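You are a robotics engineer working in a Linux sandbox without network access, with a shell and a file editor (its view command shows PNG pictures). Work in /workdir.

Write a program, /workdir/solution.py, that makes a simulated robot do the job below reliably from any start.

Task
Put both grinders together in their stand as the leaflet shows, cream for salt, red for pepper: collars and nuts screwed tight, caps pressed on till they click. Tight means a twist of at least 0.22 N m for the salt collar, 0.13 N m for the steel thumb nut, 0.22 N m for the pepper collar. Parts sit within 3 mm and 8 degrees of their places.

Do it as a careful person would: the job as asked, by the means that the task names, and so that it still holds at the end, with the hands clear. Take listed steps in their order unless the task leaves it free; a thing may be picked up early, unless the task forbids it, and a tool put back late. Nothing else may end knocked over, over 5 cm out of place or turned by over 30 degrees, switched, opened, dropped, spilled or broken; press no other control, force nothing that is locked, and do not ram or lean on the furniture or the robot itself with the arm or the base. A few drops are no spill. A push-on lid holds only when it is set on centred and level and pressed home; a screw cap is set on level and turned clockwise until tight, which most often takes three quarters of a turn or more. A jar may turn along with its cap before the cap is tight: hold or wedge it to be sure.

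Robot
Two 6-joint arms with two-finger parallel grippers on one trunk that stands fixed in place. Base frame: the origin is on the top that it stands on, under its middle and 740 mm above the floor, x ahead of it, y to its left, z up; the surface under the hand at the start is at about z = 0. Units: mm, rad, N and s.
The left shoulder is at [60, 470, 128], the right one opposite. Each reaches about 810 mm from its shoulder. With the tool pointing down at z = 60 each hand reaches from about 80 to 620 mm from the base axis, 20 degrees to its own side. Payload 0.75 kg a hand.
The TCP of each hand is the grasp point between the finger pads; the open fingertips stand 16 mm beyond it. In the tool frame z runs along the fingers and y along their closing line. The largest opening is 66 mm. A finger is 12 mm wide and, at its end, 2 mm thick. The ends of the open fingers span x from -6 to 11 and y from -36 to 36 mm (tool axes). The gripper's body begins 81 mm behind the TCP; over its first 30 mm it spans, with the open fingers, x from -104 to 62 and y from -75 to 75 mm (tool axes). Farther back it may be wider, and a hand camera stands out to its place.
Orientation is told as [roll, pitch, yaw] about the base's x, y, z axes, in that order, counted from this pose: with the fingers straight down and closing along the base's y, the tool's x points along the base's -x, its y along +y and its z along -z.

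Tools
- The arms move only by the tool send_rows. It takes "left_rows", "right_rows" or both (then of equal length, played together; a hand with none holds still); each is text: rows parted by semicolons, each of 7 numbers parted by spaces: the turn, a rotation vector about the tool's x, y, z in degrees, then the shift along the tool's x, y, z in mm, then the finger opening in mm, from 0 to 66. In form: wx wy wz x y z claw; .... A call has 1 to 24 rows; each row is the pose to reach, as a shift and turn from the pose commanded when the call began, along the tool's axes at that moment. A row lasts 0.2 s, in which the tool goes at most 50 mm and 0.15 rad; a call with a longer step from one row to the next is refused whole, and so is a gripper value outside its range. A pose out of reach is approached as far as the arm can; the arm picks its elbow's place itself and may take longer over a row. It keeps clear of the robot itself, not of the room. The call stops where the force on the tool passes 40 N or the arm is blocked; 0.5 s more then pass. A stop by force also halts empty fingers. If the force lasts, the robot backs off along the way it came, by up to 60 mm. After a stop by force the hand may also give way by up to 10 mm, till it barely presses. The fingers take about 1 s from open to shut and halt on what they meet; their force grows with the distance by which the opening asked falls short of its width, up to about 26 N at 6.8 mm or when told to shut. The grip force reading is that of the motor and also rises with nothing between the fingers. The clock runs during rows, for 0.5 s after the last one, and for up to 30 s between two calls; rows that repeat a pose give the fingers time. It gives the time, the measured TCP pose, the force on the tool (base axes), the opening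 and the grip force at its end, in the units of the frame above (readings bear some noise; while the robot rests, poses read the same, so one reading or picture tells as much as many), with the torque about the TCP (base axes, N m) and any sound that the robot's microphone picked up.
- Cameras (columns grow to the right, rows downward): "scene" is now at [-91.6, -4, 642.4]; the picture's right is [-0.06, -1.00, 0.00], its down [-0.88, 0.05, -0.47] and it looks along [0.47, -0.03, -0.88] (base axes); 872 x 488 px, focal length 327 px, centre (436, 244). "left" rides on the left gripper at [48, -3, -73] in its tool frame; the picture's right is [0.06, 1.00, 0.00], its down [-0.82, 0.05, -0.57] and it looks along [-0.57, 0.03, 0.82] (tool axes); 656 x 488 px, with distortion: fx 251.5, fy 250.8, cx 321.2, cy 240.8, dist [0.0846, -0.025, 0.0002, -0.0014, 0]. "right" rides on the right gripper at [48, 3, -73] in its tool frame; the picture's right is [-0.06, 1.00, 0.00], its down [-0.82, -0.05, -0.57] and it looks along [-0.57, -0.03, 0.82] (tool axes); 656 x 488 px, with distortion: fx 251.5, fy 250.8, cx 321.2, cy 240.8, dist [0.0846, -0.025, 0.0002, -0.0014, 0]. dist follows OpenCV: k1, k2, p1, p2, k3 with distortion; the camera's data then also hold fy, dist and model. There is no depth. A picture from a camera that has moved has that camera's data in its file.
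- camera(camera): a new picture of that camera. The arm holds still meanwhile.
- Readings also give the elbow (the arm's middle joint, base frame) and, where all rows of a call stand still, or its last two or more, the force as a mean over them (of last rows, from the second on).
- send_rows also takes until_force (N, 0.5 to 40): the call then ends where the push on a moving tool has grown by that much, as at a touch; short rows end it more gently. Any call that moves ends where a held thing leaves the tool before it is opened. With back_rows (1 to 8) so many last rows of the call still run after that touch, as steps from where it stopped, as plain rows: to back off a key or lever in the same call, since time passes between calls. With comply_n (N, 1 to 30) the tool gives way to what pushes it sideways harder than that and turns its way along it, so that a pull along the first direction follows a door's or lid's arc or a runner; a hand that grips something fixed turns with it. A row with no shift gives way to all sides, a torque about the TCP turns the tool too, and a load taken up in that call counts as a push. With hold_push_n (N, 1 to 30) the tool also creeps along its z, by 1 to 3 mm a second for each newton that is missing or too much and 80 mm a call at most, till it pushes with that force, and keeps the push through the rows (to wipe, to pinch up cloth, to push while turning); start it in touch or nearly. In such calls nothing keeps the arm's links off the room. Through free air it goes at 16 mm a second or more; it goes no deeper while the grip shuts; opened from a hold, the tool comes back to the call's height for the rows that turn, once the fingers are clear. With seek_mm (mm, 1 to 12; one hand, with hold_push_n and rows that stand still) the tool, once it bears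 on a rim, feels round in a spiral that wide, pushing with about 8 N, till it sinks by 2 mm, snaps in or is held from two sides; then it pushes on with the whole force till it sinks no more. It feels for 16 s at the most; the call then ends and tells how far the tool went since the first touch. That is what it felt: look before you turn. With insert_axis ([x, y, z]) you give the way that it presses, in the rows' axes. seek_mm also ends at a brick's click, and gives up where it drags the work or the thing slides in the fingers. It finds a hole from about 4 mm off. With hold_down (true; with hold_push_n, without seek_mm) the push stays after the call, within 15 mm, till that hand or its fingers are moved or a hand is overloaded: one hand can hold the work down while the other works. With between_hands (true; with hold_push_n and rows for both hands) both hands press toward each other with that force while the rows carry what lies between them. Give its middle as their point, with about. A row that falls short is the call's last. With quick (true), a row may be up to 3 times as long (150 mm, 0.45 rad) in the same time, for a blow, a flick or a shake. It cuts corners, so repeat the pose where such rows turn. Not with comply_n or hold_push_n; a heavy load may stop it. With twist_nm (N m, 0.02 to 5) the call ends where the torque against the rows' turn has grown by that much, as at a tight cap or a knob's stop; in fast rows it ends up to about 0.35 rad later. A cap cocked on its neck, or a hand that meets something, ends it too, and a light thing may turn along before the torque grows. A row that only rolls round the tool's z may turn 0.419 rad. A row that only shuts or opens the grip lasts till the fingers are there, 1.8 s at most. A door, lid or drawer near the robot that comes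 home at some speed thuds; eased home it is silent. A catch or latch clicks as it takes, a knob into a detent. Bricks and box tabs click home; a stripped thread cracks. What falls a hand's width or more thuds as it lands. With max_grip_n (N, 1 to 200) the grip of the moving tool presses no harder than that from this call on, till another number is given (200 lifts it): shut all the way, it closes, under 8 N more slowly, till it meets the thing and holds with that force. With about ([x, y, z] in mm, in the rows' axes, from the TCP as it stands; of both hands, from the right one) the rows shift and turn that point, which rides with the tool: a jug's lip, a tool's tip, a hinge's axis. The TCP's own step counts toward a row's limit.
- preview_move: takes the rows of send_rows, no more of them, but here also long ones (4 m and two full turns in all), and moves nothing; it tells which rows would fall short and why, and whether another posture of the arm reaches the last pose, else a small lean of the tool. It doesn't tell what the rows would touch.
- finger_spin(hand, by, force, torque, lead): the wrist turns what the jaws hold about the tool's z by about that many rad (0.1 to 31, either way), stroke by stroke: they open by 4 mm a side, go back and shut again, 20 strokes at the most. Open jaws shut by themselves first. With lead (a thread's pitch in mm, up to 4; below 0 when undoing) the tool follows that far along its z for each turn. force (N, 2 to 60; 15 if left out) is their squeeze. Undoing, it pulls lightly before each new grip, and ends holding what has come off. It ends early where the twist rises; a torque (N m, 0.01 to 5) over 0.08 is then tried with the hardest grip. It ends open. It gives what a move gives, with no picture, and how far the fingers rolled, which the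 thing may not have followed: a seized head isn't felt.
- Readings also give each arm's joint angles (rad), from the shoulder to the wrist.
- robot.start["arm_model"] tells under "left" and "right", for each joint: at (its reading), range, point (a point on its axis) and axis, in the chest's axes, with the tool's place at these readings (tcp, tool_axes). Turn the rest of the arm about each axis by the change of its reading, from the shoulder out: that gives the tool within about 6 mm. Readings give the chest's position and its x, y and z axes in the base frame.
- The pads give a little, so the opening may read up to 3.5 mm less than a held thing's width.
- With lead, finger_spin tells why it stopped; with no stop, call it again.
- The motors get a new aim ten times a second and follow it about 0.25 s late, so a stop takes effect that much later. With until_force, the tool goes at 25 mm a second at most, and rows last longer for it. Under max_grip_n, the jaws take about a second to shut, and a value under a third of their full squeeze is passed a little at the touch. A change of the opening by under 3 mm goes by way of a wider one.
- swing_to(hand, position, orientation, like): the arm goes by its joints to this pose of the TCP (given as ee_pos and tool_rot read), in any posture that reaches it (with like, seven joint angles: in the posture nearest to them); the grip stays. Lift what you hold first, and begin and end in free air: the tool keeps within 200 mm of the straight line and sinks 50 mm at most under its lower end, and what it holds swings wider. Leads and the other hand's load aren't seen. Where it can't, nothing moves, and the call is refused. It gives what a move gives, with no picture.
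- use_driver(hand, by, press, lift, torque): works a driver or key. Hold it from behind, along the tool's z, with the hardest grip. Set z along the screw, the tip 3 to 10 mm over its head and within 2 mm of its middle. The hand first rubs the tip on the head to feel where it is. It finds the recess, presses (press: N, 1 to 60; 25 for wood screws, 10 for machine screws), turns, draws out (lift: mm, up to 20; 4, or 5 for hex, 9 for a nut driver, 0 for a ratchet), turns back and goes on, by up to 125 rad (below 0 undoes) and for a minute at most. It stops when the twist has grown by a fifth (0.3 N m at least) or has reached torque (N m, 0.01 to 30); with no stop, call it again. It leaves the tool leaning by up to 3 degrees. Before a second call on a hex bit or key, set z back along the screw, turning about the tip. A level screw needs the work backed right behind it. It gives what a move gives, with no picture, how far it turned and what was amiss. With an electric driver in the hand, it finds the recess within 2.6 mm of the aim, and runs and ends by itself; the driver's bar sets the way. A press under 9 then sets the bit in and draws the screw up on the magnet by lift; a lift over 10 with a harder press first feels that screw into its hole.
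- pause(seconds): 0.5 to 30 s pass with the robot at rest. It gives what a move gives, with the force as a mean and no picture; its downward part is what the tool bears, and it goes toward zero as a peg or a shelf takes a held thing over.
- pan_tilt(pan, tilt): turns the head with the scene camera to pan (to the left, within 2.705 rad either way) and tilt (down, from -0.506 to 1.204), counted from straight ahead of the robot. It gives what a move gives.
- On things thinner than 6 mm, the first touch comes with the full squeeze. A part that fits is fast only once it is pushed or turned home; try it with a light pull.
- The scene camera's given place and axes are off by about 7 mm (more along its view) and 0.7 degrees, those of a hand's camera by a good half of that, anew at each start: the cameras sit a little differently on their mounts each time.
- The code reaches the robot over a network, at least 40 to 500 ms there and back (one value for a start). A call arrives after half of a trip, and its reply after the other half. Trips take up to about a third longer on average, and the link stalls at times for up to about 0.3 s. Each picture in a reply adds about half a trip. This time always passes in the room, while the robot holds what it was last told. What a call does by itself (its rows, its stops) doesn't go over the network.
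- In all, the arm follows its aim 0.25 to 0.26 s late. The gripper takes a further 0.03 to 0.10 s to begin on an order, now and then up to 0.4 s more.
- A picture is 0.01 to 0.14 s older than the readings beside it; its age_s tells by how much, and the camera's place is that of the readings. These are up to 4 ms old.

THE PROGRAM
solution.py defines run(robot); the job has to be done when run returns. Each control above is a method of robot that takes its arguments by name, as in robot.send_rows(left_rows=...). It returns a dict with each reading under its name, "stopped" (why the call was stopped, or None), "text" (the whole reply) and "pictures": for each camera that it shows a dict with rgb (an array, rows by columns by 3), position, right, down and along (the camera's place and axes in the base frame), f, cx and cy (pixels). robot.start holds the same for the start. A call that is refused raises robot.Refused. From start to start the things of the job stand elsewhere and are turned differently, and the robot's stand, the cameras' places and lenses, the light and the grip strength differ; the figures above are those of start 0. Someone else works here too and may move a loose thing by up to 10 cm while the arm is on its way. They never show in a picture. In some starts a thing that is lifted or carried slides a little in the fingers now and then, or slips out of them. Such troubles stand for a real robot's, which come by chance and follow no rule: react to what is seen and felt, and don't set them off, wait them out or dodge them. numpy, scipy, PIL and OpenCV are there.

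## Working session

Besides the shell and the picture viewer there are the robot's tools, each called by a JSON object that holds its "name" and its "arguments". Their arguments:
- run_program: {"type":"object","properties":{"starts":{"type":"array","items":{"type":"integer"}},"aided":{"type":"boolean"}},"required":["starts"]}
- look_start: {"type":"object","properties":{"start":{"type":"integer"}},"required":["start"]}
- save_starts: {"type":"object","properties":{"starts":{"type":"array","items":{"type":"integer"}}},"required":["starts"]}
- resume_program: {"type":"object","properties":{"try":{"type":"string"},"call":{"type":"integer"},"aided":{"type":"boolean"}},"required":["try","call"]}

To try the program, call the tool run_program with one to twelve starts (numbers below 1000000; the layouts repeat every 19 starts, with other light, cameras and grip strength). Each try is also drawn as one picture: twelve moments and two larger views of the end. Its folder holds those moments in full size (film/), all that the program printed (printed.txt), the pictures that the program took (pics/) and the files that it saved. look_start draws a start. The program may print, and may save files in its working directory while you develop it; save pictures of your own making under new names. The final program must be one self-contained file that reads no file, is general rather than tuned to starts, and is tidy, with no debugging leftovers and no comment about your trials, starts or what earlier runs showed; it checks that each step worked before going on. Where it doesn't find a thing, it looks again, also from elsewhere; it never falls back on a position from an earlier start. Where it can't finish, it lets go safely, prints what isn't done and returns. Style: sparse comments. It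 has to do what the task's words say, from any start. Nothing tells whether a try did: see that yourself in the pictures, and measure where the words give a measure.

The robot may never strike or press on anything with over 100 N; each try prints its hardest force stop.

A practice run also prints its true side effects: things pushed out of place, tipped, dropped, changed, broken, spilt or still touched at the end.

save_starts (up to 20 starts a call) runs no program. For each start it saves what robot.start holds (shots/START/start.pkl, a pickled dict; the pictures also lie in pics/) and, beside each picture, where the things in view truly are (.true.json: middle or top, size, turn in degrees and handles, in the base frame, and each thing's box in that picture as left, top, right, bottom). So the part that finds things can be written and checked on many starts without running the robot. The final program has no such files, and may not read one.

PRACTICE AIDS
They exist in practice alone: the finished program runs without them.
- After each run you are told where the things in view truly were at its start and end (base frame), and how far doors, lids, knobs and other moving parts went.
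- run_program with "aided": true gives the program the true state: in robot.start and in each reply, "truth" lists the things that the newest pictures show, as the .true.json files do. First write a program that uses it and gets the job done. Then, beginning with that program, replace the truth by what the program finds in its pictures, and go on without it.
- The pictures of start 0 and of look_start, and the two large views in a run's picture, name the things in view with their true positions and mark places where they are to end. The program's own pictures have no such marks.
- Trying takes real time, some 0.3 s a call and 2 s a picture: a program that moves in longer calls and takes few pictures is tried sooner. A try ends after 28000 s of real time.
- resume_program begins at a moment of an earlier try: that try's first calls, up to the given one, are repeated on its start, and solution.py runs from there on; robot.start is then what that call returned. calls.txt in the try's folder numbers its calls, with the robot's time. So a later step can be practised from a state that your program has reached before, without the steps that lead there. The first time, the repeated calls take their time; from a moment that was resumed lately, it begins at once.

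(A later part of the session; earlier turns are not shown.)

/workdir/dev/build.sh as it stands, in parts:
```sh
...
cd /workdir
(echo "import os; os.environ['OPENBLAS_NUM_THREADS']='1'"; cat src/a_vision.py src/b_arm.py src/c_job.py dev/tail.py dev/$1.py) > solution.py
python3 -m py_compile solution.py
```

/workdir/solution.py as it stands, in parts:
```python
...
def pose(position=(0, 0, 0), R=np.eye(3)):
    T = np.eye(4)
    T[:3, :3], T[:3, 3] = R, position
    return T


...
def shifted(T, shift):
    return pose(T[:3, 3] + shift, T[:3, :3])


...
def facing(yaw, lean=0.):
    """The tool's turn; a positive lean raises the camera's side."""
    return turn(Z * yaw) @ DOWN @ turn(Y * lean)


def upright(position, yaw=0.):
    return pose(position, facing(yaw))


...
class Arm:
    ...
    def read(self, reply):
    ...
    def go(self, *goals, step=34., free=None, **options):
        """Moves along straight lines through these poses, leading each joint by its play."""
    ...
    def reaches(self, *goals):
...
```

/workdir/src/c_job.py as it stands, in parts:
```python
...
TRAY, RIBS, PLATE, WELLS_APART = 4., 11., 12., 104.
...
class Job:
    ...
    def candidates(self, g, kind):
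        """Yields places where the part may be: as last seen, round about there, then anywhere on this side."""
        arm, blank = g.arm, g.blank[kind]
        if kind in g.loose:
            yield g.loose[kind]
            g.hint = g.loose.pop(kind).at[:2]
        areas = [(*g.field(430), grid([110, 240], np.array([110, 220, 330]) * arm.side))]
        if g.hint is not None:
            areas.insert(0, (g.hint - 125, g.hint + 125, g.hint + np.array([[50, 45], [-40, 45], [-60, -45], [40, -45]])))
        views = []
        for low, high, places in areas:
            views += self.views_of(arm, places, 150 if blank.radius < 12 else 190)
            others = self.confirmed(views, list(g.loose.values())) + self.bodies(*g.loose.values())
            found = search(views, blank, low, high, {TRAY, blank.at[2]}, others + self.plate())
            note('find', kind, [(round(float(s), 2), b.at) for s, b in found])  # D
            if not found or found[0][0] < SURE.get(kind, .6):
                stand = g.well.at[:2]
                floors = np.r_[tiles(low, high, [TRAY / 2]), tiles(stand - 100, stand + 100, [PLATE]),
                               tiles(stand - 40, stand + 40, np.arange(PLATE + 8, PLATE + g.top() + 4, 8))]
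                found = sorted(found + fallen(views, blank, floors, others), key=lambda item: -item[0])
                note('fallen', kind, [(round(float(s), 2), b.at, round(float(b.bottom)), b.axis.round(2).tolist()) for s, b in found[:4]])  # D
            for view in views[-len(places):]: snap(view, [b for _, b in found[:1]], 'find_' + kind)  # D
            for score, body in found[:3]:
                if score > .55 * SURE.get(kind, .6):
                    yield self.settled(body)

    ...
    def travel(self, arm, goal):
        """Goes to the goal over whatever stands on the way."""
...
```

```bash
cd /workdir; cat src/b_arm.py; cat dev/x12.py
```

```text
class Failed(Exception):
    """A step could not be done."""


def facing(yaw, lean=0.):
    """The tool's turn; a positive lean raises the camera's side."""
    return turn(Z * yaw) @ DOWN @ turn(Y * lean)


def upright(position, yaw=0.):
    return pose(position, facing(yaw))


def yaw_of(T):
    return float(np.arctan2(-T[1, 0], -T[0, 0]))


class Arm:
    """One arm, moved in true coordinates."""

    JOINTS = [0, 1, 3, 4, 5, 6]
    PLAY = np.array([2, 9, 5, 1.5, 2, 2]) * 1e-3    # a joint trails its command by this much
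    SLACK = np.array([3, 4, 1, .7, .7, 5]) * 1e-3     # least move worth turning a joint round for
    GIVE = np.array([2.5, 2.5, 2.5, 10, 10, 0]) * 1e-3   # rad per N m
    # Spread of the errors: joint zeros, bending, tool shift and turn, base shift.
    DOUBT = np.r_[.015, [.03] * 5, .003, .003, .02, .02, [.7] * 3, [.005] * 3, [1.5] * 3]

    def __init__(self, robot, name):
        self.robot, self.name, self.side = robot, name, 1 if name == 'left' else -1
        model, chest = robot.start['arm_model'][name], np.array(robot.start['chest position'])
        self.zero = np.array(model['at'])[self.JOINTS]
        self.limits = np.array(model['range'])[self.JOINTS]
        self.axes = np.array([axis / norm(axis) for axis in np.array(model['axis'])[self.JOINTS]])
        self.points = np.array(model['point'])[self.JOINTS] + chest
        self.shoulder = self.points[1]
        self.rest = pose(model['tcp'] + chest, Rotation.from_matrix(np.array(model['tool_axes']).T).as_matrix())
        self.error = np.zeros(len(self.DOUBT))
        self.bias = np.zeros(6)
        self.adrift = True
        self.way = np.ones(6)
        self.opening = 66.
        self.held, self.span = None, 0.
        self.clicked = False
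        self.read(robot.start)
        self.command = self.q.copy()
        self.mount = inverse(self.T) @ camera_pose(robot.start['pictures'][name])

    def chain(self, q):
        """Joint axes, points on them and the tool's pose at these joint angles."""
        T, axes, points = np.eye(4), [], []
        for axis, point, angle in zip(self.axes, self.points, q - self.zero):
            axes.append(T[:3, :3] @ axis)
            points.append(apply(T, point))
            R = turn(axis * angle)
            T = T @ pose(point - R @ point, R)
        return np.array(axes), np.array(points), T @ self.rest

    def jacobian(self, q, at):
        axes, points, _ = self.chain(q)
        return np.r_[np.cross(axes, at - points).T, axes.T]

    def moments(self, q):
        """Rough moment of the arm's weight about each joint, in N m."""
        axes, points, T = self.chain(q)
        masses = np.array([(points[1] + points[2]) / 2, (points[2] + points[4]) / 2, .55 * points[4] + .45 * T[:3, 3]])
        weights = np.array([[0, 0, 0], [8, 7, 9], [0, 7, 9], [0, 0, 9], [0, 0, 9], [0, 0, 0]]) * 1e-3
        return (np.cross(masses - points[:, None], -Z) * axes[:, None] * weights[..., None]).sum((1, 2))

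    def true(self, q):
        """Where the tool truly is when the joints read q."""
        e = self.error
        T = self.chain(q + e[:6] + np.r_[0, e[6:10], 0] * self.moments(q))[2]
        return shifted(T @ pose(e[10:13], turn(e[13:16])), e[16:])

    def joints(self, reading):
        q = self.angles.copy()
        for _ in range(3):
            T = self.chain(q)[2]
            q += np.linalg.solve(self.jacobian(q, T[:3, 3]), gap(reading, T))
        return q

    def solve(self, goal, q, free=np.ones(6, bool), rounds=2):
        """Joint readings for this tool pose; with joints kept still, it leans about the fingertips or the held part's foot."""
        q, weights = q.copy(), np.array([1, 1, 1, 10, 10, 10])
        tips = pose((2, 0, TIP) if self.held is None else self.held.at)
        for _ in range(rounds):
            T = self.true(q) @ tips
            J = self.jacobian(q, T[:3, 3])[:, free]
            q[free] += np.clip(np.linalg.lstsq(J * weights[:, None], gap(goal @ tips, T) * weights, rcond=None)[0], -.5, .5)
        return q

    def read(self, reply):
        self.angles = np.array(reply[self.name + '_joint angles'])[self.JOINTS]
        R = Rotation.from_euler('xyz', reply[self.name + '_tool_rot']).as_matrix() @ DOWN
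        self.q = self.joints(pose(reply[self.name + '_ee_pos'], R))
        self.width = reply[self.name + '_grip_width']
        self.force = np.array(reply[self.name + '_ft_force'])
        self.twist = -R[:, 2] @ reply[self.name + '_torque']
        self.torque = np.array(reply[self.name + '_torque'])  # D
        self.stopped = reply.get('stopped') or ''
        self.clicked |= bool(re.search('heard:.*(snap|click)', reply.get('text', '')))

    def call(self, control, **arguments):
        try:
            self.read(control(**arguments))
        except self.robot.Refused as why:
            self.adrift = True
            raise Failed(f'a move of the {self.name} arm was refused: {why}')

    @property
    def T(self):
        return self.true(self.q)

    @property
    def lost(self):
        """Whether the held part has left the fingers."""
        return self.held is not None and self.width < self.span - 4

    def look(self):
        view = View(self.robot.camera(camera=self.name)['pictures'][self.name])
        view.arm, view.q = self, self.q
        view.mask_fingers(self.mount, self.width)
        view.T = self.T @ self.mount
        return view

    def lag(self, q, way):
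        return self.GIVE * self.moments(q) * [0, 1, 1, 1, 0, 0] - self.PLAY * way + self.bias

    def send(self, commands, **options):
        """Plays joint commands as rows; tells whether they ran to their end."""
        for first in range(0, len(commands), 24):
            origin, rows = inverse(self.chain(self.command)[2]), []
            for self.command in commands[first:first + 24]:
                step = origin @ self.chain(self.command)[2]
                rows.append(' '.join(f'{v:.4f}' for v in (*np.degrees(turn_of(step[:3, :3])), *step[:3, 3], self.opening)))
            if not self.play(rows, **options):
                return False
        return True

    def play(self, rows, **options):
        self.call(self.robot.send_rows, **{self.name + '_rows': '; '.join(rows)}, **options)
        stopped = self.stopped
        trace(self, 'send', len(rows), stopped)  # D
        if stopped: note('STOP', stopped[:90], 'F', self.force, 'T', self.torque * 100)  # D
        if self.lost:
            self.adrift = True
            raise Failed(f'the {self.held.kind} slipped out of the fingers')
        if stopped:
            self.relax()
            self.stopped = stopped
            if not options:
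                raise Failed(f'the {self.name} arm was stopped')
        return not stopped

    def go(self, *goals, step=34., free=None, **options):
        """Moves along straight lines through these poses, leading each joint by its play."""
        T, q, path = self.T, self.q, []
        for goal in goals:
            way = gap(goal, T)
            n = int(np.ceil(max(norm(way[:3]) / step, norm(way[3:]) / .115, 1e-6)))
            shares = list(np.arange(1, n + 1) / n)
            moving = np.ones(6, bool) if free is None else np.isin(np.arange(6), free)
            if goal is goals[-1]:
                if norm(way[:3]) > 8 * n:
                    shares[-1:] = 1 - .4 / n, 1 - .12 / n, 1
                if free is None:
                    moving[:2] = abs(self.solve(goal, q) - q)[:2] > self.SLACK[:2]
            for share in shares:
                q = self.solve(moved(T, share * way), q, moving)
                path.append(q)
            T = goal
        before = stands = self.q
        command, commands = self.command, []
        rest = np.clip(self.q - self.command - self.lag(self.q, self.way), -.008, .008)
        for q in path:
            onward = (q - stands) * self.way > 0
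            turns = abs(q - stands) > np.where(onward, 3e-4, self.SLACK)
            rest *= np.where(turns, onward * np.exp(-abs(q - stands) / .15), 1)
            self.way = np.where(turns, np.sign(q - stands), self.way)
            stands = np.where(turns, q, stands)
            last, command = command, np.where(turns, q - self.lag(q, self.way) - rest, command)
            jump = gap(self.chain(command)[2], self.chain(last)[2])
            commands += list(np.linspace(last, command, 2 + int(max(norm(jump[:3]) / 46, norm(jump[3:]) / .14)))[1:])
        arrived = self.send(commands, **options)
        note('  go', gap(self.T, goals[-1]) * [1, 1, 1, 57, 57, 57], 'dq', (self.q - stands) * 1e3, 'F', self.force, len(commands))  # D
        if arrived and abs(self.q - stands).max() > .02 and norm(self.force) < 6:
            # The robot has cut a row short, so its command is no longer known.
            note('ADRIFT', (self.q - stands) * 1e3, _S['last']['text'][:300].replace('\n', ' | '))  # D
            self.relax()
        elif arrived:
            self.bias += .15 * np.clip(self.q - stands, -.008, .008) * (abs(stands - before) > .06)
        return arrived

    def swing(self, goal, lead=1, near=None):
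        """Goes by the joints, to a posture near the present or the given one; this also tells the exact command again."""
        q = self.solve(goal, self.q if near is None else near, rounds=10)
        self.way = lead * np.sign(q - self.q)
        self.command, self.adrift = q - self.lag(q, self.way), False
        T = self.chain(self.command)[2]
        self.call(self.robot.swing_to, hand=self.name, position=T[:3, 3].tolist(), like=np.insert(self.command, 2, 0).tolist(),
                  orientation=Rotation.from_matrix(T[:3, :3] @ DOWN).as_euler('xyz').tolist())
        trace(self, 'swing', 0, None)  # D

    def roll(self, angle, step, **options):
        """Turns about the tool's z alone, clockwise from above; tells whether the twist stopped it."""
        n = int(np.clip(np.ceil(abs(angle) / step), 1, 24))
        sense = np.sign(self.axes[5] @ self.rest[:3, 2]) * np.sign(angle)
        self.command, self.way[5] = self.command + np.eye(6)[5] * sense * abs(angle), sense
        self.play([f'0 0 {np.degrees(angle) * (i + 1) / n:.3f} 0 0 0 {self.opening:.1f}' for i in range(n)], **options)
        return 'torque grew' in self.stopped

    def wind(self, angle, step, needed):
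        """Tightens by up to this angle, or till the twist is well over what is needed; returns the twist."""
        limit = needed + .11
        return limit if self.roll(angle, step, twist_nm=limit) else self.twist

    def bear(self, push, rounds, aside=0.):
        """Pushes down on what the tool touches."""
        for _ in range(rounds):
            lacking = np.clip(Z * push + X * aside - self.force, -14, 14)
            if norm(lacking) < 1 + .08 * push:
                break
            torques = -self.jacobian(self.q, apply(self.T, Z * TIP))[:3].T @ lacking * 1e-3
            before, self.way = self.way, np.where(abs(torques) > .7, np.sign(torques), self.way)
            step = self.GIVE * torques + .7 * self.PLAY * (self.way - before)
            self.send([self.command + share * step for share in (.5, 1)])
            note('  bear', self.force, 'for', push, apply(self.T, Z * TIP))  # D

    def back_off(self, distance):
        self.go(shifted(self.T, -distance * self.T[:3, 2]))

    def relax(self):
        """Takes the load off and learns the command again."""
        self.swing(self.T, 0)

    def take(self, part):
        self.held, self.span = part.carried(inverse(self.T)), self.width

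    def grip(self, opening):
        self.opening = float(np.clip(opening, 0, 66))
        self.send([self.command])

    def loosen(self, room):
        """Lets go of the held part, leaving the fingers free on both sides."""
        self.relax()
        if not self.opening:
            self.held, shut = None, self.width
            self.grip(shut + room)
            if self.width < self.opening - 2.5:
                note('wedged', self.width, self.opening)  # D
                self.grip((shut + self.width) / 2)
                self.back_off(6)
                self.grip(shut + room)

    def home(self, level):
        return np.array([190, 240 * self.side, level])

    def tucked(self, goal):
        """Whether the elbow stays near the robot at this pose; the room beside it is not in view."""
        elbow = self.chain(self.solve(goal, self.q, rounds=8))[1][2]
        return self.side * (elbow - self.shoulder)[1] < 140

    def bearing(self, point):
        """Direction from the shoulder to the point, as a yaw."""
        x, y, _ = point - self.shoulder
        return float(np.arctan2(y, x))

    def reaches(self, *goals):
        if not all(map(self.tucked, goals)):
            return False
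        origin, rows, q = inverse(self.chain(self.command)[2]), [], self.q
        for goal in goals:
            q = self.solve(goal, q, rounds=8)
            if norm(gap(goal, self.true(q))[:3]) > 1 or (q < self.limits[:, 0] + .03).any() or (q > self.limits[:, 1] - .03).any():
                return False
            step = origin @ self.chain(q)[2]
            rows.append(' '.join(f'{v:.3f}' for v in (*np.degrees(turn_of(step[:3, :3])), *step[:3, 3], self.opening)))
        text = self.robot.preview_move(**{self.name + '_rows': '; '.join(rows)})['text']
        if 'fall short' in text: note('preview', goals[-1][:3, 3], yaw_of(goals[-1]), text[28:200])  # D
        return 'fall short' not in text


def calibrate(arms, views, marks, stages):
    """Fits the arms' errors and the landmarks' places to the views; returns each sighting's arm, mark and miss."""
    n = len(Arm.DOUBT)
    first = np.array([mark.at[:2] for mark in marks]).ravel()
    prior = 1 / np.r_[np.tile(Arm.DOUBT, len(arms)), [12.] * len(first)] ** 2
    for reach, depth in stages:
        sightings = []
        for view in views:
            for i, mark in enumerate(marks):
                ray = mark.middle - view.eye
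                if norm(ray) < 340 and view.shows(view.project(mark.middle)):
                    seen, score, information = sight([view], mark, reach, depth, [m for m in marks if m is not mark])
                    if score > .4:
                        R, ray = view.T[:3, :3], ray / norm(ray)
                        spread = np.linalg.inv(information + 1e-3 * np.eye(3)) + .04 * np.eye(3) + 2 * np.outer(ray, ray)
                        sightings.append((view, i, apply(inverse(view.T), seen.middle), R.T @ np.linalg.inv(spread) @ R))
        for scale in (100, 30, 10, 5, 3, 3)[0 if depth > 3 else 2:]:
            state = np.r_[np.concatenate([arm.error for arm in arms]), np.array([mark.at[:2] for mark in marks]).ravel() - first]
            H, b, misses = np.diag(prior), -prior * state, []
            for view, i, local, weight in sightings:
                arm, point, R = view.arm, apply(view.T, local), view.T[:3, :3]
                tool, J, k = view.T @ inverse(arm.mount), arm.jacobian(view.q, point)[:3], arms.index(arm) * n
                A = np.zeros((3, len(prior)))
                A[:, k:k + n] = np.c_[J, J[:, 1:5] * arm.moments(view.q)[1:5], tool[:3, :3],
                                      np.cross(tool[:3, :3].T, point - tool[:3, 3]).T, np.eye(3)]
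                A[:2, len(arms) * n + 2 * i:][:, :2] = -np.eye(2)
                miss, W = marks[i].middle - point, R @ weight @ R.T
                misses.append(np.sqrt(miss @ W @ miss))
                W = W / (1 + (misses[-1] / scale) ** 2)
                H, b = H + A.T @ W @ A, b + A.T @ W @ miss
            step = np.linalg.solve(H, b)
            for k, arm in enumerate(arms):
                arm.error = arm.error + step[k * n:k * n + n]
            for mark, shift in zip(marks, step[len(arms) * n:].reshape(-1, 2)):
                mark.at[:2] += shift
            for view in views:
                view.T = view.arm.true(view.q) @ view.arm.mount
    return [(view.arm, marks[i], miss) for (view, i, _, _), miss in zip(sightings, misses)]
def _redo(job,g,kind):
    g.shunned=[]
    for attempt in range(2):
        try:
            if attempt: job.recover(g,kind)
            job.pick(g,kind); note('LAB OK',kind,g.arm.held.axis); return True
        except Failed as e: note('MISHAP',e)
    note('LAB FAIL',kind); g.arm.held=None; g.arm.opening=66
def run(robot):
    robot,job=resumed(robot)
    rng=np.random.default_rng(int(abs(robot.start['left_ee_pos'][0])*10)); flip=int(rng.integers(2))
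    if job is None:
        job=Job(robot); job.survey(); job.grinders[1].arm.grip(66); checkpoint(job,'survey')
    for i,kind in enumerate(ORDER):
        g=job.grinders[(i//2+flip)%2]; arm=g.arm
        try:
            g.hint=None; g.shunned=[]; home=g.loose[kind].at.copy(); job.pick(g,kind)
            if kind=='nut':
                job.set_down(g)
                for _ in range(2):
                    nut=g.loose['nut']; g.loose['nut']=nut.copy(nut.point(nut.height),[-.01,0,-1]); note('LAB flip')
                    if not _redo(job,g,kind): break
                    job.set_down(g)
                continue
            if kind=='seal':
                at=g.point(100)+np.r_[rng.normal(0,14,2),0]; job.travel(arm,job.aim(arm,at))
            elif kind in('washer','cone') or kind in('cap','ring') and rng.random()<.4:
                at=g.point(60)+np.r_[rng.normal(0,30),arm.side*45,0]; job.travel(arm,job.aim(arm,at))
            else:
                at=max(g.spots,key=lambda s:norm(s-g.well.at))*[1,1,0]+[-15,0,45 if kind!='jar' else 75]
                job.travel(arm,upright(at+Z*60)); arm.go(pose(at+Z*15,facing(rng.uniform(-1,1),-1.05)))
            g.hint=apply(arm.T,arm.held.at)[:2]; arm.held=None; note('LAB drop',g.name,kind,at); arm.grip(min(arm.width+10,66)); arm.back_off(40)
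            if _redo(job,g,kind):
                if kind=='jar':
                    job.insert(g,kind); job.release(arm); note('LAB judge',job.judge(g)); g.stack.append(g.pending.copy(g.point(0))); g.pending=None
                    o=job.other(g); job.park(g); job.mount(o,kind)
                else:
                    keep=g.spots; g.spots=[home*[1,1,0]+Z*TRAY]*(kind not in('seal','washer') and home[0]>100) or [s for s in keep if s[0]<200]+[np.array([190,300*arm.side,4.]),np.array([200,200*arm.side,4.]),np.array([100,280*arm.side,4.])]
                    try: job.set_down(g)
                    finally: g.spots=keep
        except Failed as e:
            note('LAB ERROR',kind,e); arm.held=None; arm.grip(66)
        job.park(g); checkpoint(job,kind)
```

```bash
cd /workdir; cat src/a_vision.py
```

```text
"""Assembles the salt and the pepper grinder in their stand, in the leaflet's order.

Every part is a body of revolution, so it is found and measured by fitting its outline to the
hand cameras' pictures. The same fits calibrate the arms, whose readings are some degrees off.
Units: mm, rad, N. Poses are 4 x 4 matrices in the base frame.
"""
import re

import cv2
import numpy as np
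from scipy.optimize import linear_sum_assignment
from scipy.spatial.transform import Rotation

cv2.setNumThreads(1)
X, Y, Z = np.eye(3)
DOWN = np.diag([-1., 1, -1])
norm = np.linalg.norm

# Edge circles (radius, height) and solid tubes (inner radius, outer radius, bottom, top).
SHAPES = {
    'plate': ([], [(0, 85, 0, 12)]),
    'well': ([(32.9, 12), (32.8, 29.5), (26.9, 28), (26.9, 12.3)], [(27, 32.8, 12, 29.5)]),
    'jar': ([(26, .8), (26, 59.5), (16.8, 77.8), (14.7, 77.8)], [(0, 26, 0, 59.5), (0, 16.8, 59.5, 78)]),
    'seal': ([(24.4, 3.5), (18.1, 3.3)], [(18.1, 24.4, 0, 3.5)]),
    'collar': ([(25.3, 0), (25.4, 16.2), (20.5, 20.5), (16.3, 20.3), (2.7, 58)],
               [(0, 25.35, 0, 16.2), (16.3, 20.5, 16.2, 20.4), (0, 2.85, 16.2, 60)]),
    'spring': ([(5.6, 1), (5.6, 9), (4.1, 9.5)], [(4.1, 5.7, 0, 9.6)]),
    'ring': ([(14.9, 0), (15, 12.6), (9.1, 12.2)], [(9.1, 15, 0, 12.6)]),
    'cone': ([(8.6, 13.4), (3.8, 13.2)], [(3.8, 8.6, 7, 13.4)]),
    'head': ([(25.35, 0), (24.7, 30.4), (16.3, 34), (14.2, 34), (3.2, 29.8)],
             [(3.2, 25.35, 0, 30), (14.2, 16.3, 30, 34)]),
    'washer': ([(8.9, .2), (8.9, 3.8), (3.7, .2), (3.7, 3.8)], [(3.7, 8.9, 0, 3.9)]),
    'nut': ([(10.5, .5), (10.4, 10.1), (3.15, 10.2)], [(3.15, 10.3, 0, 10.2)]),
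    'cap': ([(20.4, 0), (20.5, 19.7)], [(0, 20.5, 0, 19.7), (0, 18.7, 19.7, 22.3)]),
}
# Hues as log(red / green), log(blue / green), and how far they may stray.
HUES = {'cream': (.08, -.17, .3), 'red': (1., -.15, .5), 'orange': (.8, -.8, .45), 'grey': (.02, 0, .3),
        'wood': (.42, -.4, .33), 'salt': (.2, -.07, .3), 'pepper': (.08, -.1, .35)}

# Corners of a finger in the tool frame, y counted from half the opening; the first two are its tip.
FINGER = np.array([[8.16, .23, 17.52], [-1.79, -.14, 16.47], [-24.4, 6.24, -44.53], [-26, 8, -56], [0, 60, -70],
                   [28, 60, -42], [28, 22, -42], [17.95, 24.97, -34.6]])
# Points on the outside of the gripper's body.
PALM = np.array([[62, 0, -65]] + [[x, y * side, z] for side in (-1, 1) for z in (-80, -120) for x, y in
                                  ((40, 22), (30, 47), (30, 72), (5, 72), (-20, 72), (-40, 47), (-60, 22), (-82, 22), (-104, 22))])
TIP = 17.


def turn(vector):
    return cv2.Rodrigues(np.asarray(vector, float))[0]


def turn_of(R):
    return Rotation.from_matrix(R).as_rotvec()


def onto(a, b):
    """The shortest turn from one direction to another."""
    normal = np.cross(a, b)
    return turn(normal * np.arctan2(norm(normal), a @ b) / max(norm(normal), 1e-9))


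def pose(position=(0, 0, 0), R=np.eye(3)):
    T = np.eye(4)
    T[:3, :3], T[:3, 3] = R, position
    return T


def inverse(T):
    return pose(-T[:3, :3].T @ T[:3, 3], T[:3, :3].T)


def apply(T, points):
    return points @ T[:3, :3].T + T[:3, 3]


def gap(T, origin):
    """Shift and turn, in base axes, that lead from origin to T."""
    return np.r_[T[:3, 3] - origin[:3, 3], turn_of(T[:3, :3] @ origin[:3, :3].T)]


def moved(T, step):
    return pose(T[:3, 3] + step[:3], turn(step[3:]) @ T[:3, :3])


def shifted(T, shift):
    return pose(T[:3, 3] + shift, T[:3, :3])


def grid(*axes):
    return np.stack(np.meshgrid(*axes, indexing='ij'), -1).reshape(-1, len(axes)).astype(float)


def span(reach, step):
    n = int(round(reach / step))
    return np.arange(-n, n + 1) * step


class Body:
    """A part: the middle of its foot and its axis."""

    def __init__(self, kind, hue, at=(0, 0, 0), axis=Z):
        self.kind, self.hue, self.at, self.axis = kind, hue, np.array(at, float), np.array(axis, float)
        self.circles, self.tubes = SHAPES[kind]
        self.radius = max(tube[1] for tube in self.tubes)
        self.height = max(tube[3] for tube in self.tubes)

    def copy(self, at=None, axis=None):
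        return Body(self.kind, self.hue, self.at if at is None else at, self.axis if axis is None else axis)

    def carried(self, T):
        return self.copy(apply(T, self.at), T[:3, :3] @ self.axis)

    def point(self, height):
        return self.at + height * self.axis

    @property
    def middle(self):
        return self.point(self.height / 2)

    @property
    def bottom(self):
        return self.at[2] + min(self.height * self.axis[2], 0) - self.radius * norm(self.axis[:2])

    def spokes(self, angles):
        u = np.cross(self.axis, X if abs(self.axis[0]) < .9 else Y)
        u /= norm(u)
        return np.outer(np.cos(angles), u) + np.outer(np.sin(angles), np.cross(self.axis, u))


def hidden(points, eye, bodies):
    """Which points a body screens from the eye."""
    out = np.zeros(len(points), bool)
    rays = eye - points
    for body in bodies:
        rel = points - body.at
        z, dz = rel @ body.axis, rays @ body.axis
        dz = np.where(abs(dz) < 1e-6, 1e-6, dz)
        r, dr = rel - np.outer(z, body.axis), rays - np.outer(dz, body.axis)
        a, b, c = (dr * dr).sum(1) + 1e-9, (r * dr).sum(1), (r * r).sum(1)
        for inner, outer, bottom, top in body.tubes:
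            ta, tb = (bottom + .4 - z) / dz, (top - .4 - z) / dz
            t0, t1 = np.maximum(np.minimum(ta, tb), 0), np.minimum(np.maximum(ta, tb), 1)
            near, first, last = ((a * t + 2 * b) * t + c for t in (np.clip(-b / a, t0, t1), t0, t1))
            out |= (t1 > t0) & (near < (outer - .4) ** 2) & (np.maximum(first, last) > (inner and inner + .4) ** 2)
    return out


def camera_pose(picture):
    return pose(picture['position'], Rotation.from_matrix(np.c_[picture['right'], picture['down'], picture['along']]).as_matrix())


class View:
    """A picture with the pose of its camera."""

    def __init__(self, picture):
        self.T = self.given = camera_pose(picture)
        self.focal = np.array([picture['f'], picture.get('fy', picture['f'])])
        self.centre = np.array([picture['cx'], picture['cy']])
        self.lens = picture.get('dist', np.zeros(5))[:4]
        self.image = cv2.GaussianBlur(picture['rgb'], (0, 0), .6)
        self.mask = np.ones(self.image.shape[:2], np.uint8)
        self.mask[5:-5, 5:-5] = 0
        soft = cv2.GaussianBlur(picture['rgb'].astype(np.float32), (0, 0), 1.1)
        gx, gy = cv2.Sobel(soft, -1, 1, 0, scale=1 / 8), cv2.Sobel(soft, -1, 0, 1, scale=1 / 8)
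        xx, yy, xy = (gx * gx).sum(2), (gy * gy).sum(2), (gx * gy).sum(2)
        self.grain = max(float(np.sqrt(np.median(xx + yy))), .6)
        # Direction of the edges as a doubled angle, its length saturating with contrast.
        self.flow = (np.dstack([xx - yy, 2 * xy]) / (xx + yy + (4 * self.grain) ** 2)[..., None] * 127 + 128).astype(np.uint8)

    @property
    def eye(self):
        return self.T[:3, 3]

    def pixels(self, local):
        z = np.maximum(local[..., 2], 1)
        x, y = local[..., 0] / z, local[..., 1] / z
        k1, k2, p1, p2 = self.lens
        rr = np.minimum(x * x + y * y, 2.8)
        bulge = 1 + rr * (k1 + rr * k2)
        return np.stack([x * bulge + 2 * p1 * x * y + p2 * (rr + 2 * x * x),
                         y * bulge + 2 * p2 * x * y + p1 * (rr + 2 * y * y)], -1) * self.focal + self.centre

    def project(self, points):
        return self.pixels((points - self.eye) @ self.T[:3, :3])

    def shows(self, uv):
        uv = np.clip(uv, 0, np.array(self.mask.shape[::-1]) - 1).astype(int)
        return self.mask[uv[..., 1], uv[..., 0]] == 0

    def sample(self, uv, image=None):
        """Values at a two-dimensional array of pixels."""
        image = self.image if image is None else image
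        return cv2.remap(image, uv.astype(np.float32), None, cv2.INTER_LINEAR, borderMode=cv2.BORDER_REPLICATE).astype(np.float32)

    def mask_fingers(self, mount, opening):
        cover = np.zeros_like(self.mask)
        for side in (-1, 1):
            corners = (FINGER + Y * opening / 2) * [1, side, 1]
            rim = np.concatenate([np.linspace(a, b, 8) for a, b in zip(corners, np.roll(corners, -1, 0))])
            cv2.fillPoly(cover, [self.pixels(apply(inverse(mount), rim)).round().astype(np.int32)], 1)
        self.mask |= cv2.dilate(cover, np.ones((7, 7), np.uint8))
        self.mask[380:] = 1

    def outline(self, bodies, others=(), pitch=3., clip=True):
        """Visible edge points of the bodies and the edges' directions there."""
        points, tangents = [], []
        for body in bodies:
            sight = self.eye - body.middle
            density = self.focal[0] / norm(sight) / pitch
            for radius, height in body.circles:
                n = int(np.clip(2 * np.pi * radius * density, 8, 240 / pitch))
                spokes = body.spokes(np.arange(n) * 2 * np.pi / n)
                points.append(body.point(height) + radius * spokes)
                tangents.append(np.cross(body.axis, spokes))
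            aside = sight - (sight @ body.axis) * body.axis
            far = norm(aside)
            for _, radius, bottom, top in body.tubes:
                n = min(int((top - bottom - 2) * density * far / norm(sight)), 20)
                if far > 1.3 * radius and n > 1:
                    for side in (-1, 1):
                        spoke = turn(body.axis * side * np.arccos(radius / far)) @ aside / far
                        points.append(body.at + radius * spoke + np.outer(np.linspace(bottom + 1, top - 1, n), body.axis))
                        tangents.append(np.tile(body.axis, (n, 1)))
        points, tangents = np.concatenate(points), np.concatenate(tangents)
        keep = ~hidden(points, self.eye, [*bodies, *others])
        if clip:
            keep &= self.shows(self.project(points))
        return points[keep], tangents[keep]

    def normals(self, points, tangents):
        uv = self.project(points)
        along = self.project(points + .05 * tangents) - uv
        along /= norm(along, axis=1)[:, None] + 1e-9
        return uv, along, along[:, ::-1] * [1, -1]

    def agreement(self, points, tangents, shifts):
        """For each shift of the points: how well the picture's edges follow them, and how many show."""
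        if not len(points):
            return np.zeros((2, len(shifts)))
        nx, ny = self.normals(points, tangents)[2].T
        R = self.T[:3, :3]
        uv = self.pixels(((points - self.eye) @ R).astype(np.float32) + (shifts @ R).astype(np.float32)[:, None])
        flow, seen = (self.sample(uv, self.flow) - 127.5) / 127, self.shows(uv)
        return np.array([((flow[..., 0] * (nx * nx - ny * ny) + flow[..., 1] * 2 * nx * ny) * seen).sum(1), seen.sum(1)])

    def edges(self, points, tangents, reach):
        """Pixels from each point to the edge beside it, that edge's weight, and pixels per mm."""
        uv, along, across = self.normals(points, tangents)
        steps = np.arange(-reach - 1.5, reach + 1.6, .5)
        line = uv[:, None] + steps[:, None] * across[:, None]
        profile = sum(self.sample(line + k * along[:, None]) for k in (-1.2, 0, 1.2)) / 3
        slope, steps = norm(profile[:, 4:] - profile[:, :-4], axis=2) / 2, steps[2:-2]
        peaks = (slope[:, 1:-1] >= slope[:, :-2]) & (slope[:, 1:-1] > slope[:, 2:])
        k = np.argmax(peaks * np.sqrt(slope[:, 1:-1]) * np.exp(-(steps[1:-1] / reach) ** 2), 1) + 1
        a, b, c = (slope[np.arange(len(k)), k + i] for i in (-1, 0, 1))
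        offset = steps[k] + np.clip(.25 * (a - c) / np.minimum(a - 2 * b + c, -1e-6), -.5, .5)
        rate = np.stack([((self.project(points + .05 * e) - uv) * across).sum(1) / .05 for e in (X, Y, Z)], 1)
        return offset, np.clip(b / self.grain / 6 - .2, 0, 1) * peaks.any(1), rate

    def colour(self, body):
        """Median colour of the body's widest upper face, or None where it is out of sight."""
        inner, outer, _, top = max(body.tubes, key=lambda tube: tube[1])
        inner = max([inner] + [tube[1] for tube in body.tubes if tube[3] > top and tube[1] < outer - 3])
        spokes = body.spokes(np.arange(24) * np.pi / 12)
        uv = self.project(body.point(top) + (inner + outer) / 2 * spokes)
        uv = uv[self.shows(uv)]
        return np.median(self.sample(uv[None])[0], 0) + 4 if len(uv) > 3 else None


def off_colour(views, body):
    """0 where the body shows its own hue, growing with the difference."""
    colours = [c for c in (view.colour(body) for view in views) if c is not None]
    if not colours:
        return 1.
    r, g, b = np.median(colours, 0)
    *own, slack = HUES[body.hue]
    # Overexposure washes a colour out.
    washed = np.outer(np.linspace(np.interp(max(r, g, b), (200, 255), (1, .3)), 1, 8), own)
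    return max(norm(np.log([r / g, b / g]) - washed, axis=1).min() / slack - 1, 0)


def match(views, bodies, shifts, others=(), pitch=4.):
    """Score, up to 1, of the bodies at each of these shifts."""
    total = sum(view.agreement(*view.outline(bodies, others, pitch, clip=False), shifts) for view in views)
    return total[0] / (np.maximum(total[1], .6 * total[1].max()) + 8)


def fit(views, bodies, spread, lean=1e-4, others=(), reaches=(3, 2, 2, 1.5, 1.5), start=np.zeros(3)):
    """Moves the bodies as one onto the pictures' edges, starting from the shift `start`.

    spread (mm, three values or a covariance) and lean (rad) tell how far they may be off.
    Returns the new bodies, the share of their outline that was found, and the information on the shift.
    """
    prior = np.eye(6) / lean ** 2
    prior[:3, :3] = np.linalg.inv(spread) if np.ndim(spread) == 2 else np.diag(1. / np.square(spread))
    pivot = bodies[0].middle
    state, found, H = np.r_[start, 0, 0, 0.], 0., np.zeros((6, 6))

    def placed():
        T = moved(pose(pivot), state) @ pose(-pivot)
        return [body.carried(T) for body in bodies]

    for reach in reaches:
        rows = []
        for view in views:
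            points, tangents = view.outline(placed(), others)
            if len(points):
                offset, weight, rate = view.edges(points, tangents, reach)
                rows.append(np.c_[offset, weight, rate, np.cross(points - pivot - state[:3], rate)])
        if not rows:
            return bodies, 0., H[:3, :3]
        rows = np.concatenate(rows)
        offset, weight, A, step = rows[:, 0], rows[:, 1], rows[:, 2:], np.zeros(6)
        for _ in range(3):
            w = weight / (1 + ((offset - A @ step) / (reach / 3)) ** 2)
            H = A.T @ (A * w[:, None])
            step = np.linalg.solve(H + prior, A.T @ (w * offset) - prior @ state)
        state = state + step
        found = (weight * np.exp(-.5 * ((offset - A @ step) / .7) ** 2)).sum() / (len(rows) + 6)
    return placed(), found, H[:3, :3]


def sight(views, body, reach, depth=0., others=()):
    """Looks for the body within reach of where it is thought to be; returns it, its score and information."""
    step = float(np.clip(reach / 10, 1, 2))
    shifts = grid(span(reach, step), span(reach, step), [-depth, 0, depth] if depth > 3 else [0])
    start = shifts[np.argmax(match(views, [body], shifts, others))]
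    (body,), score, information = fit(views, [body], (reach, reach, max(depth, .2)), others=others, start=start)
    return body, score - off_colour(views, body), information


def askew(views, body, others=()):
    """The best fit near this place of a body that may lie tilted, and its score."""
    options, shifts = [], grid(span(4, 1), span(4, 1), span(6, 1))
    for tilt in grid(span(.45, .15), span(.45, .15), [0]):
        tipped = body.copy(axis=turn(tilt) @ Z)
        scores = match(views, [tipped], shifts, others)
        options.append((scores.max(), tipped.copy(body.at + shifts[scores.argmax()])))
    (body,), score, _ = fit(views, [max(options, key=lambda option: option[0])[1]], (2, 2, 2), .1, others)
    return body, score - off_colour(views, body)


def locate(view, bodies, reach, depth, others=()):
    """How far the bodies stand from where they are thought to be, and how well they show."""
    step, fits = 1.5 if depth else .7, []
    shifts = grid(span(reach, step), span(reach, step), span(depth, step))
    scores = match([view], bodies, shifts, others) - .03 * ((shifts / (reach, reach, depth or 1)) ** 2).sum(1)
    for _ in range(5 if depth else 1):
        start = shifts[scores.argmax()]
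        scores[norm(shifts - start, axis=1) < 2.5] = -1
        fits.append(fit([view], bodies, (reach / 2, reach / 2, .3 + depth / 2), others=others, start=start, reaches=(2, 2, 1.5, 1.5)))
    seen, found, _ = max(fits, key=lambda item: item[1])
    return seen[0].at - bodies[0].at, found


def tiles(low, high, levels):
    """Middles of the squares that cover a rectangle, on each of these levels."""
    return grid(*(np.arange(a + 20, b + 20, 42) for a, b in zip(low, high)), levels)


def search(views, body, low, high, levels, others=(), count=4):
    """The likeliest places of the body within a rectangle, best first, as (score, body)."""
    step = 1.5 if body.radius < 12 else 2.5
    shifts = grid(span(21, step), span(21, step), [0])
    peaks = []
    for at in tiles(low, high, levels):
        near = [view for view in views if view.shows(view.project(at + grid([-20, 20], [-20, 20], [0]))).any()]
        if near:
            scores = match(near, [body.copy(at)], shifts, pitch=5)
            peak = body.copy(at + shifts[scores.argmax()])
            if all(norm((peak.at - other.at)[:2]) > .8 * (body.radius + other.radius) for other in others):
                peaks.append((scores.max() - off_colour(near, peak), peak))
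    found = []
    for _, peak in sorted(peaks, key=lambda item: -item[0]):
        if all(norm((peak.at - other.at)[:2]) > body.radius for _, other in found):
            (peak,), score, _ = fit(views, [peak], (3, 3, 8), others=others)
            found.append((score - off_colour(views, peak), peak))
            if len(found) == count:
                break
    return sorted(found, key=lambda item: -item[0])


def fallen(views, body, floors, others):
    """The likeliest poses of a body that leans or lies on these squares, best first, as (score, body)."""
    step = 2 if body.radius < 12 else 3
    shifts, poses, peaks, found = grid(span(20, step), span(20, step), [0]), [], [], []
    for tilt in dict(seal=(0, .35, .7, 1.05, 1.4), washer=(0, .6, 1.2), collar=(0, .35, 1.57, 2)).get(body.kind, (0, .35, 1.57)):
        for heading in np.linspace(0, 2 * np.pi, 1 + int(np.sin(tilt) * max(body.radius, body.height / 2, 12)), endpoint=False):
            tipped = body.copy([0, 0, 0], turn(Z * heading) @ turn(Y * tilt) @ Z)
            poses.append(tipped.copy(-np.r_[tipped.middle[:2], tipped.bottom]))
    for floor in floors:
        near = sorted((view for view in views if view.shows(view.project(floor + Z * 10))), key=lambda view: norm(view.eye - floor))[:3]
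        for tipped in poses * (len(near) > 1):
            scores = match(near, [tipped.copy(floor + tipped.at)], shifts, pitch=6)
            peak = tipped.copy(floor + tipped.at + shifts[scores.argmax()])
            peaks.append((scores.max() - off_colour(near, peak), peak))

    def apart(a, b):
        return norm(a.middle - b.middle) > .7 * max(a.radius, b.radius)

    tried = []
    for _, peak in sorted(peaks, key=lambda item: -item[0]):
        if len(tried) < 50 and all(apart(peak, other) for other in others) and sum(not apart(peak, other) for other in tried) < 6:
            tried.append(peak)
            (peak,), score, _ = fit(views, [peak], (3, 3, 5), .15, others, reaches=(5, 4, 3, 2, 2, 1.5, 1.5))
            found.append((score - off_colour(views, peak), peak))
    found.sort(key=lambda item: -item[0])
    return [(score, peak) for i, (score, peak) in enumerate(found) if peak.bottom > -5 and all(apart(peak, b) for _, b in found[:i])]


def find_mount(view, mount, opening):
    """The camera's true pose in the tool frame, from the fingers' edges, and the share of these that was found."""
    points, tangents, dark = [], [], []
    for side in (-1, 1):
        corners = (FINGER + Y * opening / 2) * [1, side, 1]
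        for a, b, shares in ((0, 1, np.linspace(.2, .8, 8)), (1, 2, np.linspace(.05, .9, 30)), (0, 7, np.linspace(.05, .85, 20))):
            edge = corners[b] - corners[a]
            points += [corners[a] + share * edge for share in shares]
            tangents += [edge / norm(edge)] * len(shares)
            dark += [side if b == 7 else -side] * len(shares)
    points, tangents = np.array(points), np.array(tangents)
    view.T = mount
    light, across = np.log(view.image.sum(2, dtype=np.float32) + 30), 2 * view.normals(points, tangents)[2]
    shifts, scores = grid(span(10.5, .7), span(10.5, .7), span(18, 1)) @ mount[:3, :3].T, []
    for some in np.array_split(shifts, 8):
        uv = view.project(points - some[:, None])
        contrast = (view.sample(uv + across, light) - view.sample(uv - across, light)) * dark
        scores += list(np.clip(contrast, -.1, .3).mean(1))
    scores, prior, fits = np.array(scores), np.diag([1 / 5 ** 2] * 3 + [1 / .004 ** 2] * 3), []
    for _ in range(12):
        state = np.r_[shifts[scores.argmax()], 0, 0, 0]
        scores[norm(shifts - state[:3], axis=1) < 2.5] = -1
        for reach in (6, 4, 3, 2, 2, 1.5, 1.5):
            view.T = moved(mount, state)
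            offset, weight, rate = view.edges(points, tangents, reach)
            A = -np.c_[rate, np.cross(points - view.eye, rate)]
            w = 4 * weight / (1 + (4 * offset / reach) ** 2)
            state = state + np.linalg.solve(A.T @ (A * w[:, None]) + prior, A.T @ (w * offset) - prior @ state)
        fits.append((moved(mount, state), np.mean((abs(offset) < .8) & (weight > .3))))
    return max(fits, key=lambda item: item[1])


def identify(views, bodies, low, high, others=(), least=.3):
    """Searches for several bodies at once, each on its level, so that each place goes to the one that fits it best."""
    places, table = [], {}
    for i, body in enumerate(bodies):
        for score, found in search(views, body, low, high, [body.at[2]], others):
            j = next((j for j, place in enumerate(places) if norm((place.at - found.at)[:2]) < .8 * (place.radius + found.radius)), len(places))
            if j == len(places):
                places.append(found)
            if score > table.get((i, j), (least,))[0]:
                table[i, j] = score, found
    gains = np.zeros((len(bodies), len(places)))
    for key, (score, _) in table.items():
        gains[key] = score - least
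    chosen = dict(zip(*linear_sum_assignment(gains, maximize=True)))
    return [table.get((i, chosen.get(i)), (0, None)) for i in range(len(bodies))]
```

```bash
cd /workdir; python3 - <<'E'
import re
p='src/c_job.py'; s=open(p).read()
s=s.replace("{TRAY, blank.at[2]}","np.unique([TRAY, blank.at[2]])")
open(p,'w').write(s)
p='dev/x12.py'; s=open(p).read()
s=s.replace("job.travel(arm,upright(at+Z*60)); arm.go(pose(at+Z*15,facing(rng.uniform(-1,1),-1.05)))",
"""job.travel(arm,upright(at+Z*60))
                for _ in range(14):
                    T=pose(at+Z*15,facing(rng.uniform(-1.4,1.4),rng.choice([-1.05,-1.05,1.0])))
                    if arm.reaches(T,shifted(T,-45*T[:3,2])): break
                else: T=upright(at)
                arm.go(T)""")
open(p,'w').write(s)
E
dev/build.sh x12; cat dev/tail.py; python3 -m pyflakes solution.py 2>&1 | head
```

```text
# ---- practice harness ----
import pickle as _pk, time as _tm, glob as _gl, os as _os
np.set_printoptions(precision=1,suppress=True,linewidth=200,floatmode='fixed')
_S=dict(t=0.,n=0)
def _f(x):
    if isinstance(x,(float,np.floating)): return f'{x:.2f}'
    if isinstance(x,np.ndarray) and x.size==3 and abs(norm(x)-1)<1e-6: return 'ax'+str(np.degrees(x[:2]))
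    return str(x)
def note(*a):
    with open('notes.txt','a') as f: f.write(f"{_S['t']:.0f} "+' '.join(map(_f,a))+'\n')
def snap(view,bodies,tag,others=()):
    _S['n']+=1; _os.makedirs('snap',exist_ok=True); name=f"snap/{_S['t']:06.1f}_{_S['n']%100:02d}_{view.arm.name[0] if hasattr(view,'arm') else 's'}_{tag}"
    d={k:v for k,v in view.__dict__.items() if k not in('image','flow','mask','arm')}
    if hasattr(view,'arm'): d['mount']=view.arm.mount
    _pk.dump(dict(view=d,mask=cv2.imencode('.png',view.mask)[1],bodies=[(b.kind,b.hue,b.at,b.axis) for b in bodies],others=[(b.kind,b.hue,b.at,b.axis) for b in others]),open(name+'.pkl','wb'))
def trace(arm,what,n,stopped):
    with open('trace.txt','a') as f: f.write(' '.join([f"{_S['t']:.2f}",arm.name,what,str(n),str(int(bool(stopped)))]+[f'{v:.5f}' for v in (*arm.command,*arm.q,*arm.way,*arm.force,*arm.torque,arm.width)])+'\n')
class _Proxy:
    def __init__(s,r): s._r=r; s.start=r.start; s.Refused=r.Refused
    def __getattr__(s,k):
        f=getattr(s._r,k)
        def g(**kw):
            r=f(**kw)
            if 'time' in r: _S['t']=r['time']
            _S['last']=r
            snd=[l for l in r.get('text','').split('\n') if 'sound' in l or 'hear' in l]
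            if snd: note('SOUND',snd)
            return r
        return g
class _P(_pk.Pickler):
    def persistent_id(s,o):
        if isinstance(o,_Proxy): return 'robot'
        if isinstance(o,type) and globals().get(o.__name__) is o and o.__name__ in('Lab','Job','Grinder','Arm','Body','View'): return o.__name__
class _U(_pk.Unpickler):
    def persistent_load(s,k): return _S['robot'] if k=='robot' else globals()[k]
def checkpoint(job,tag):
    with open(f"ck_{_S['t']:.1f}_{tag}.pkl",'wb') as f: _P(f).dump(job)
    note('CK',tag)
def resumed(robot):
    _S['robot']=r=_Proxy(robot); _S['t']=robot.start.get('time',-1)
    if _S['t']==0: return r,None
    C=[_U(open(f,'rb')).load() for f in _gl.glob('/workdir/runs/0*/ck_*.pkl') if abs(float(f.split('/ck_')[1].split('_')[0])-_S['t'])<.11]
    job=min(C,key=lambda j:sum(norm(g.arm.angles-np.array(robot.start[g.arm.name+'_joint angles'])[Arm.JOINTS]) for g in j.grinders))
    for g in job.grinders:
        for k,v in dict(pending=None,hint=None,posture=None,levels=[]).items(): g.__dict__.setdefault(k,v)
        for k,v in dict(clicked=False,span=0.,shoulder=g.arm.points[1]).items(): g.arm.__dict__.setdefault(k,v)
        g.arm.read(robot.start)
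    for g in job.grinders:
        for b in job.bodies()+list(g.blank.values())+[g.arm.held]*(g.arm.held is not None): b.__init__(b.kind,b.hue,b.at,b.axis)
    return r,job
python3.13: No module named pyflakes
```

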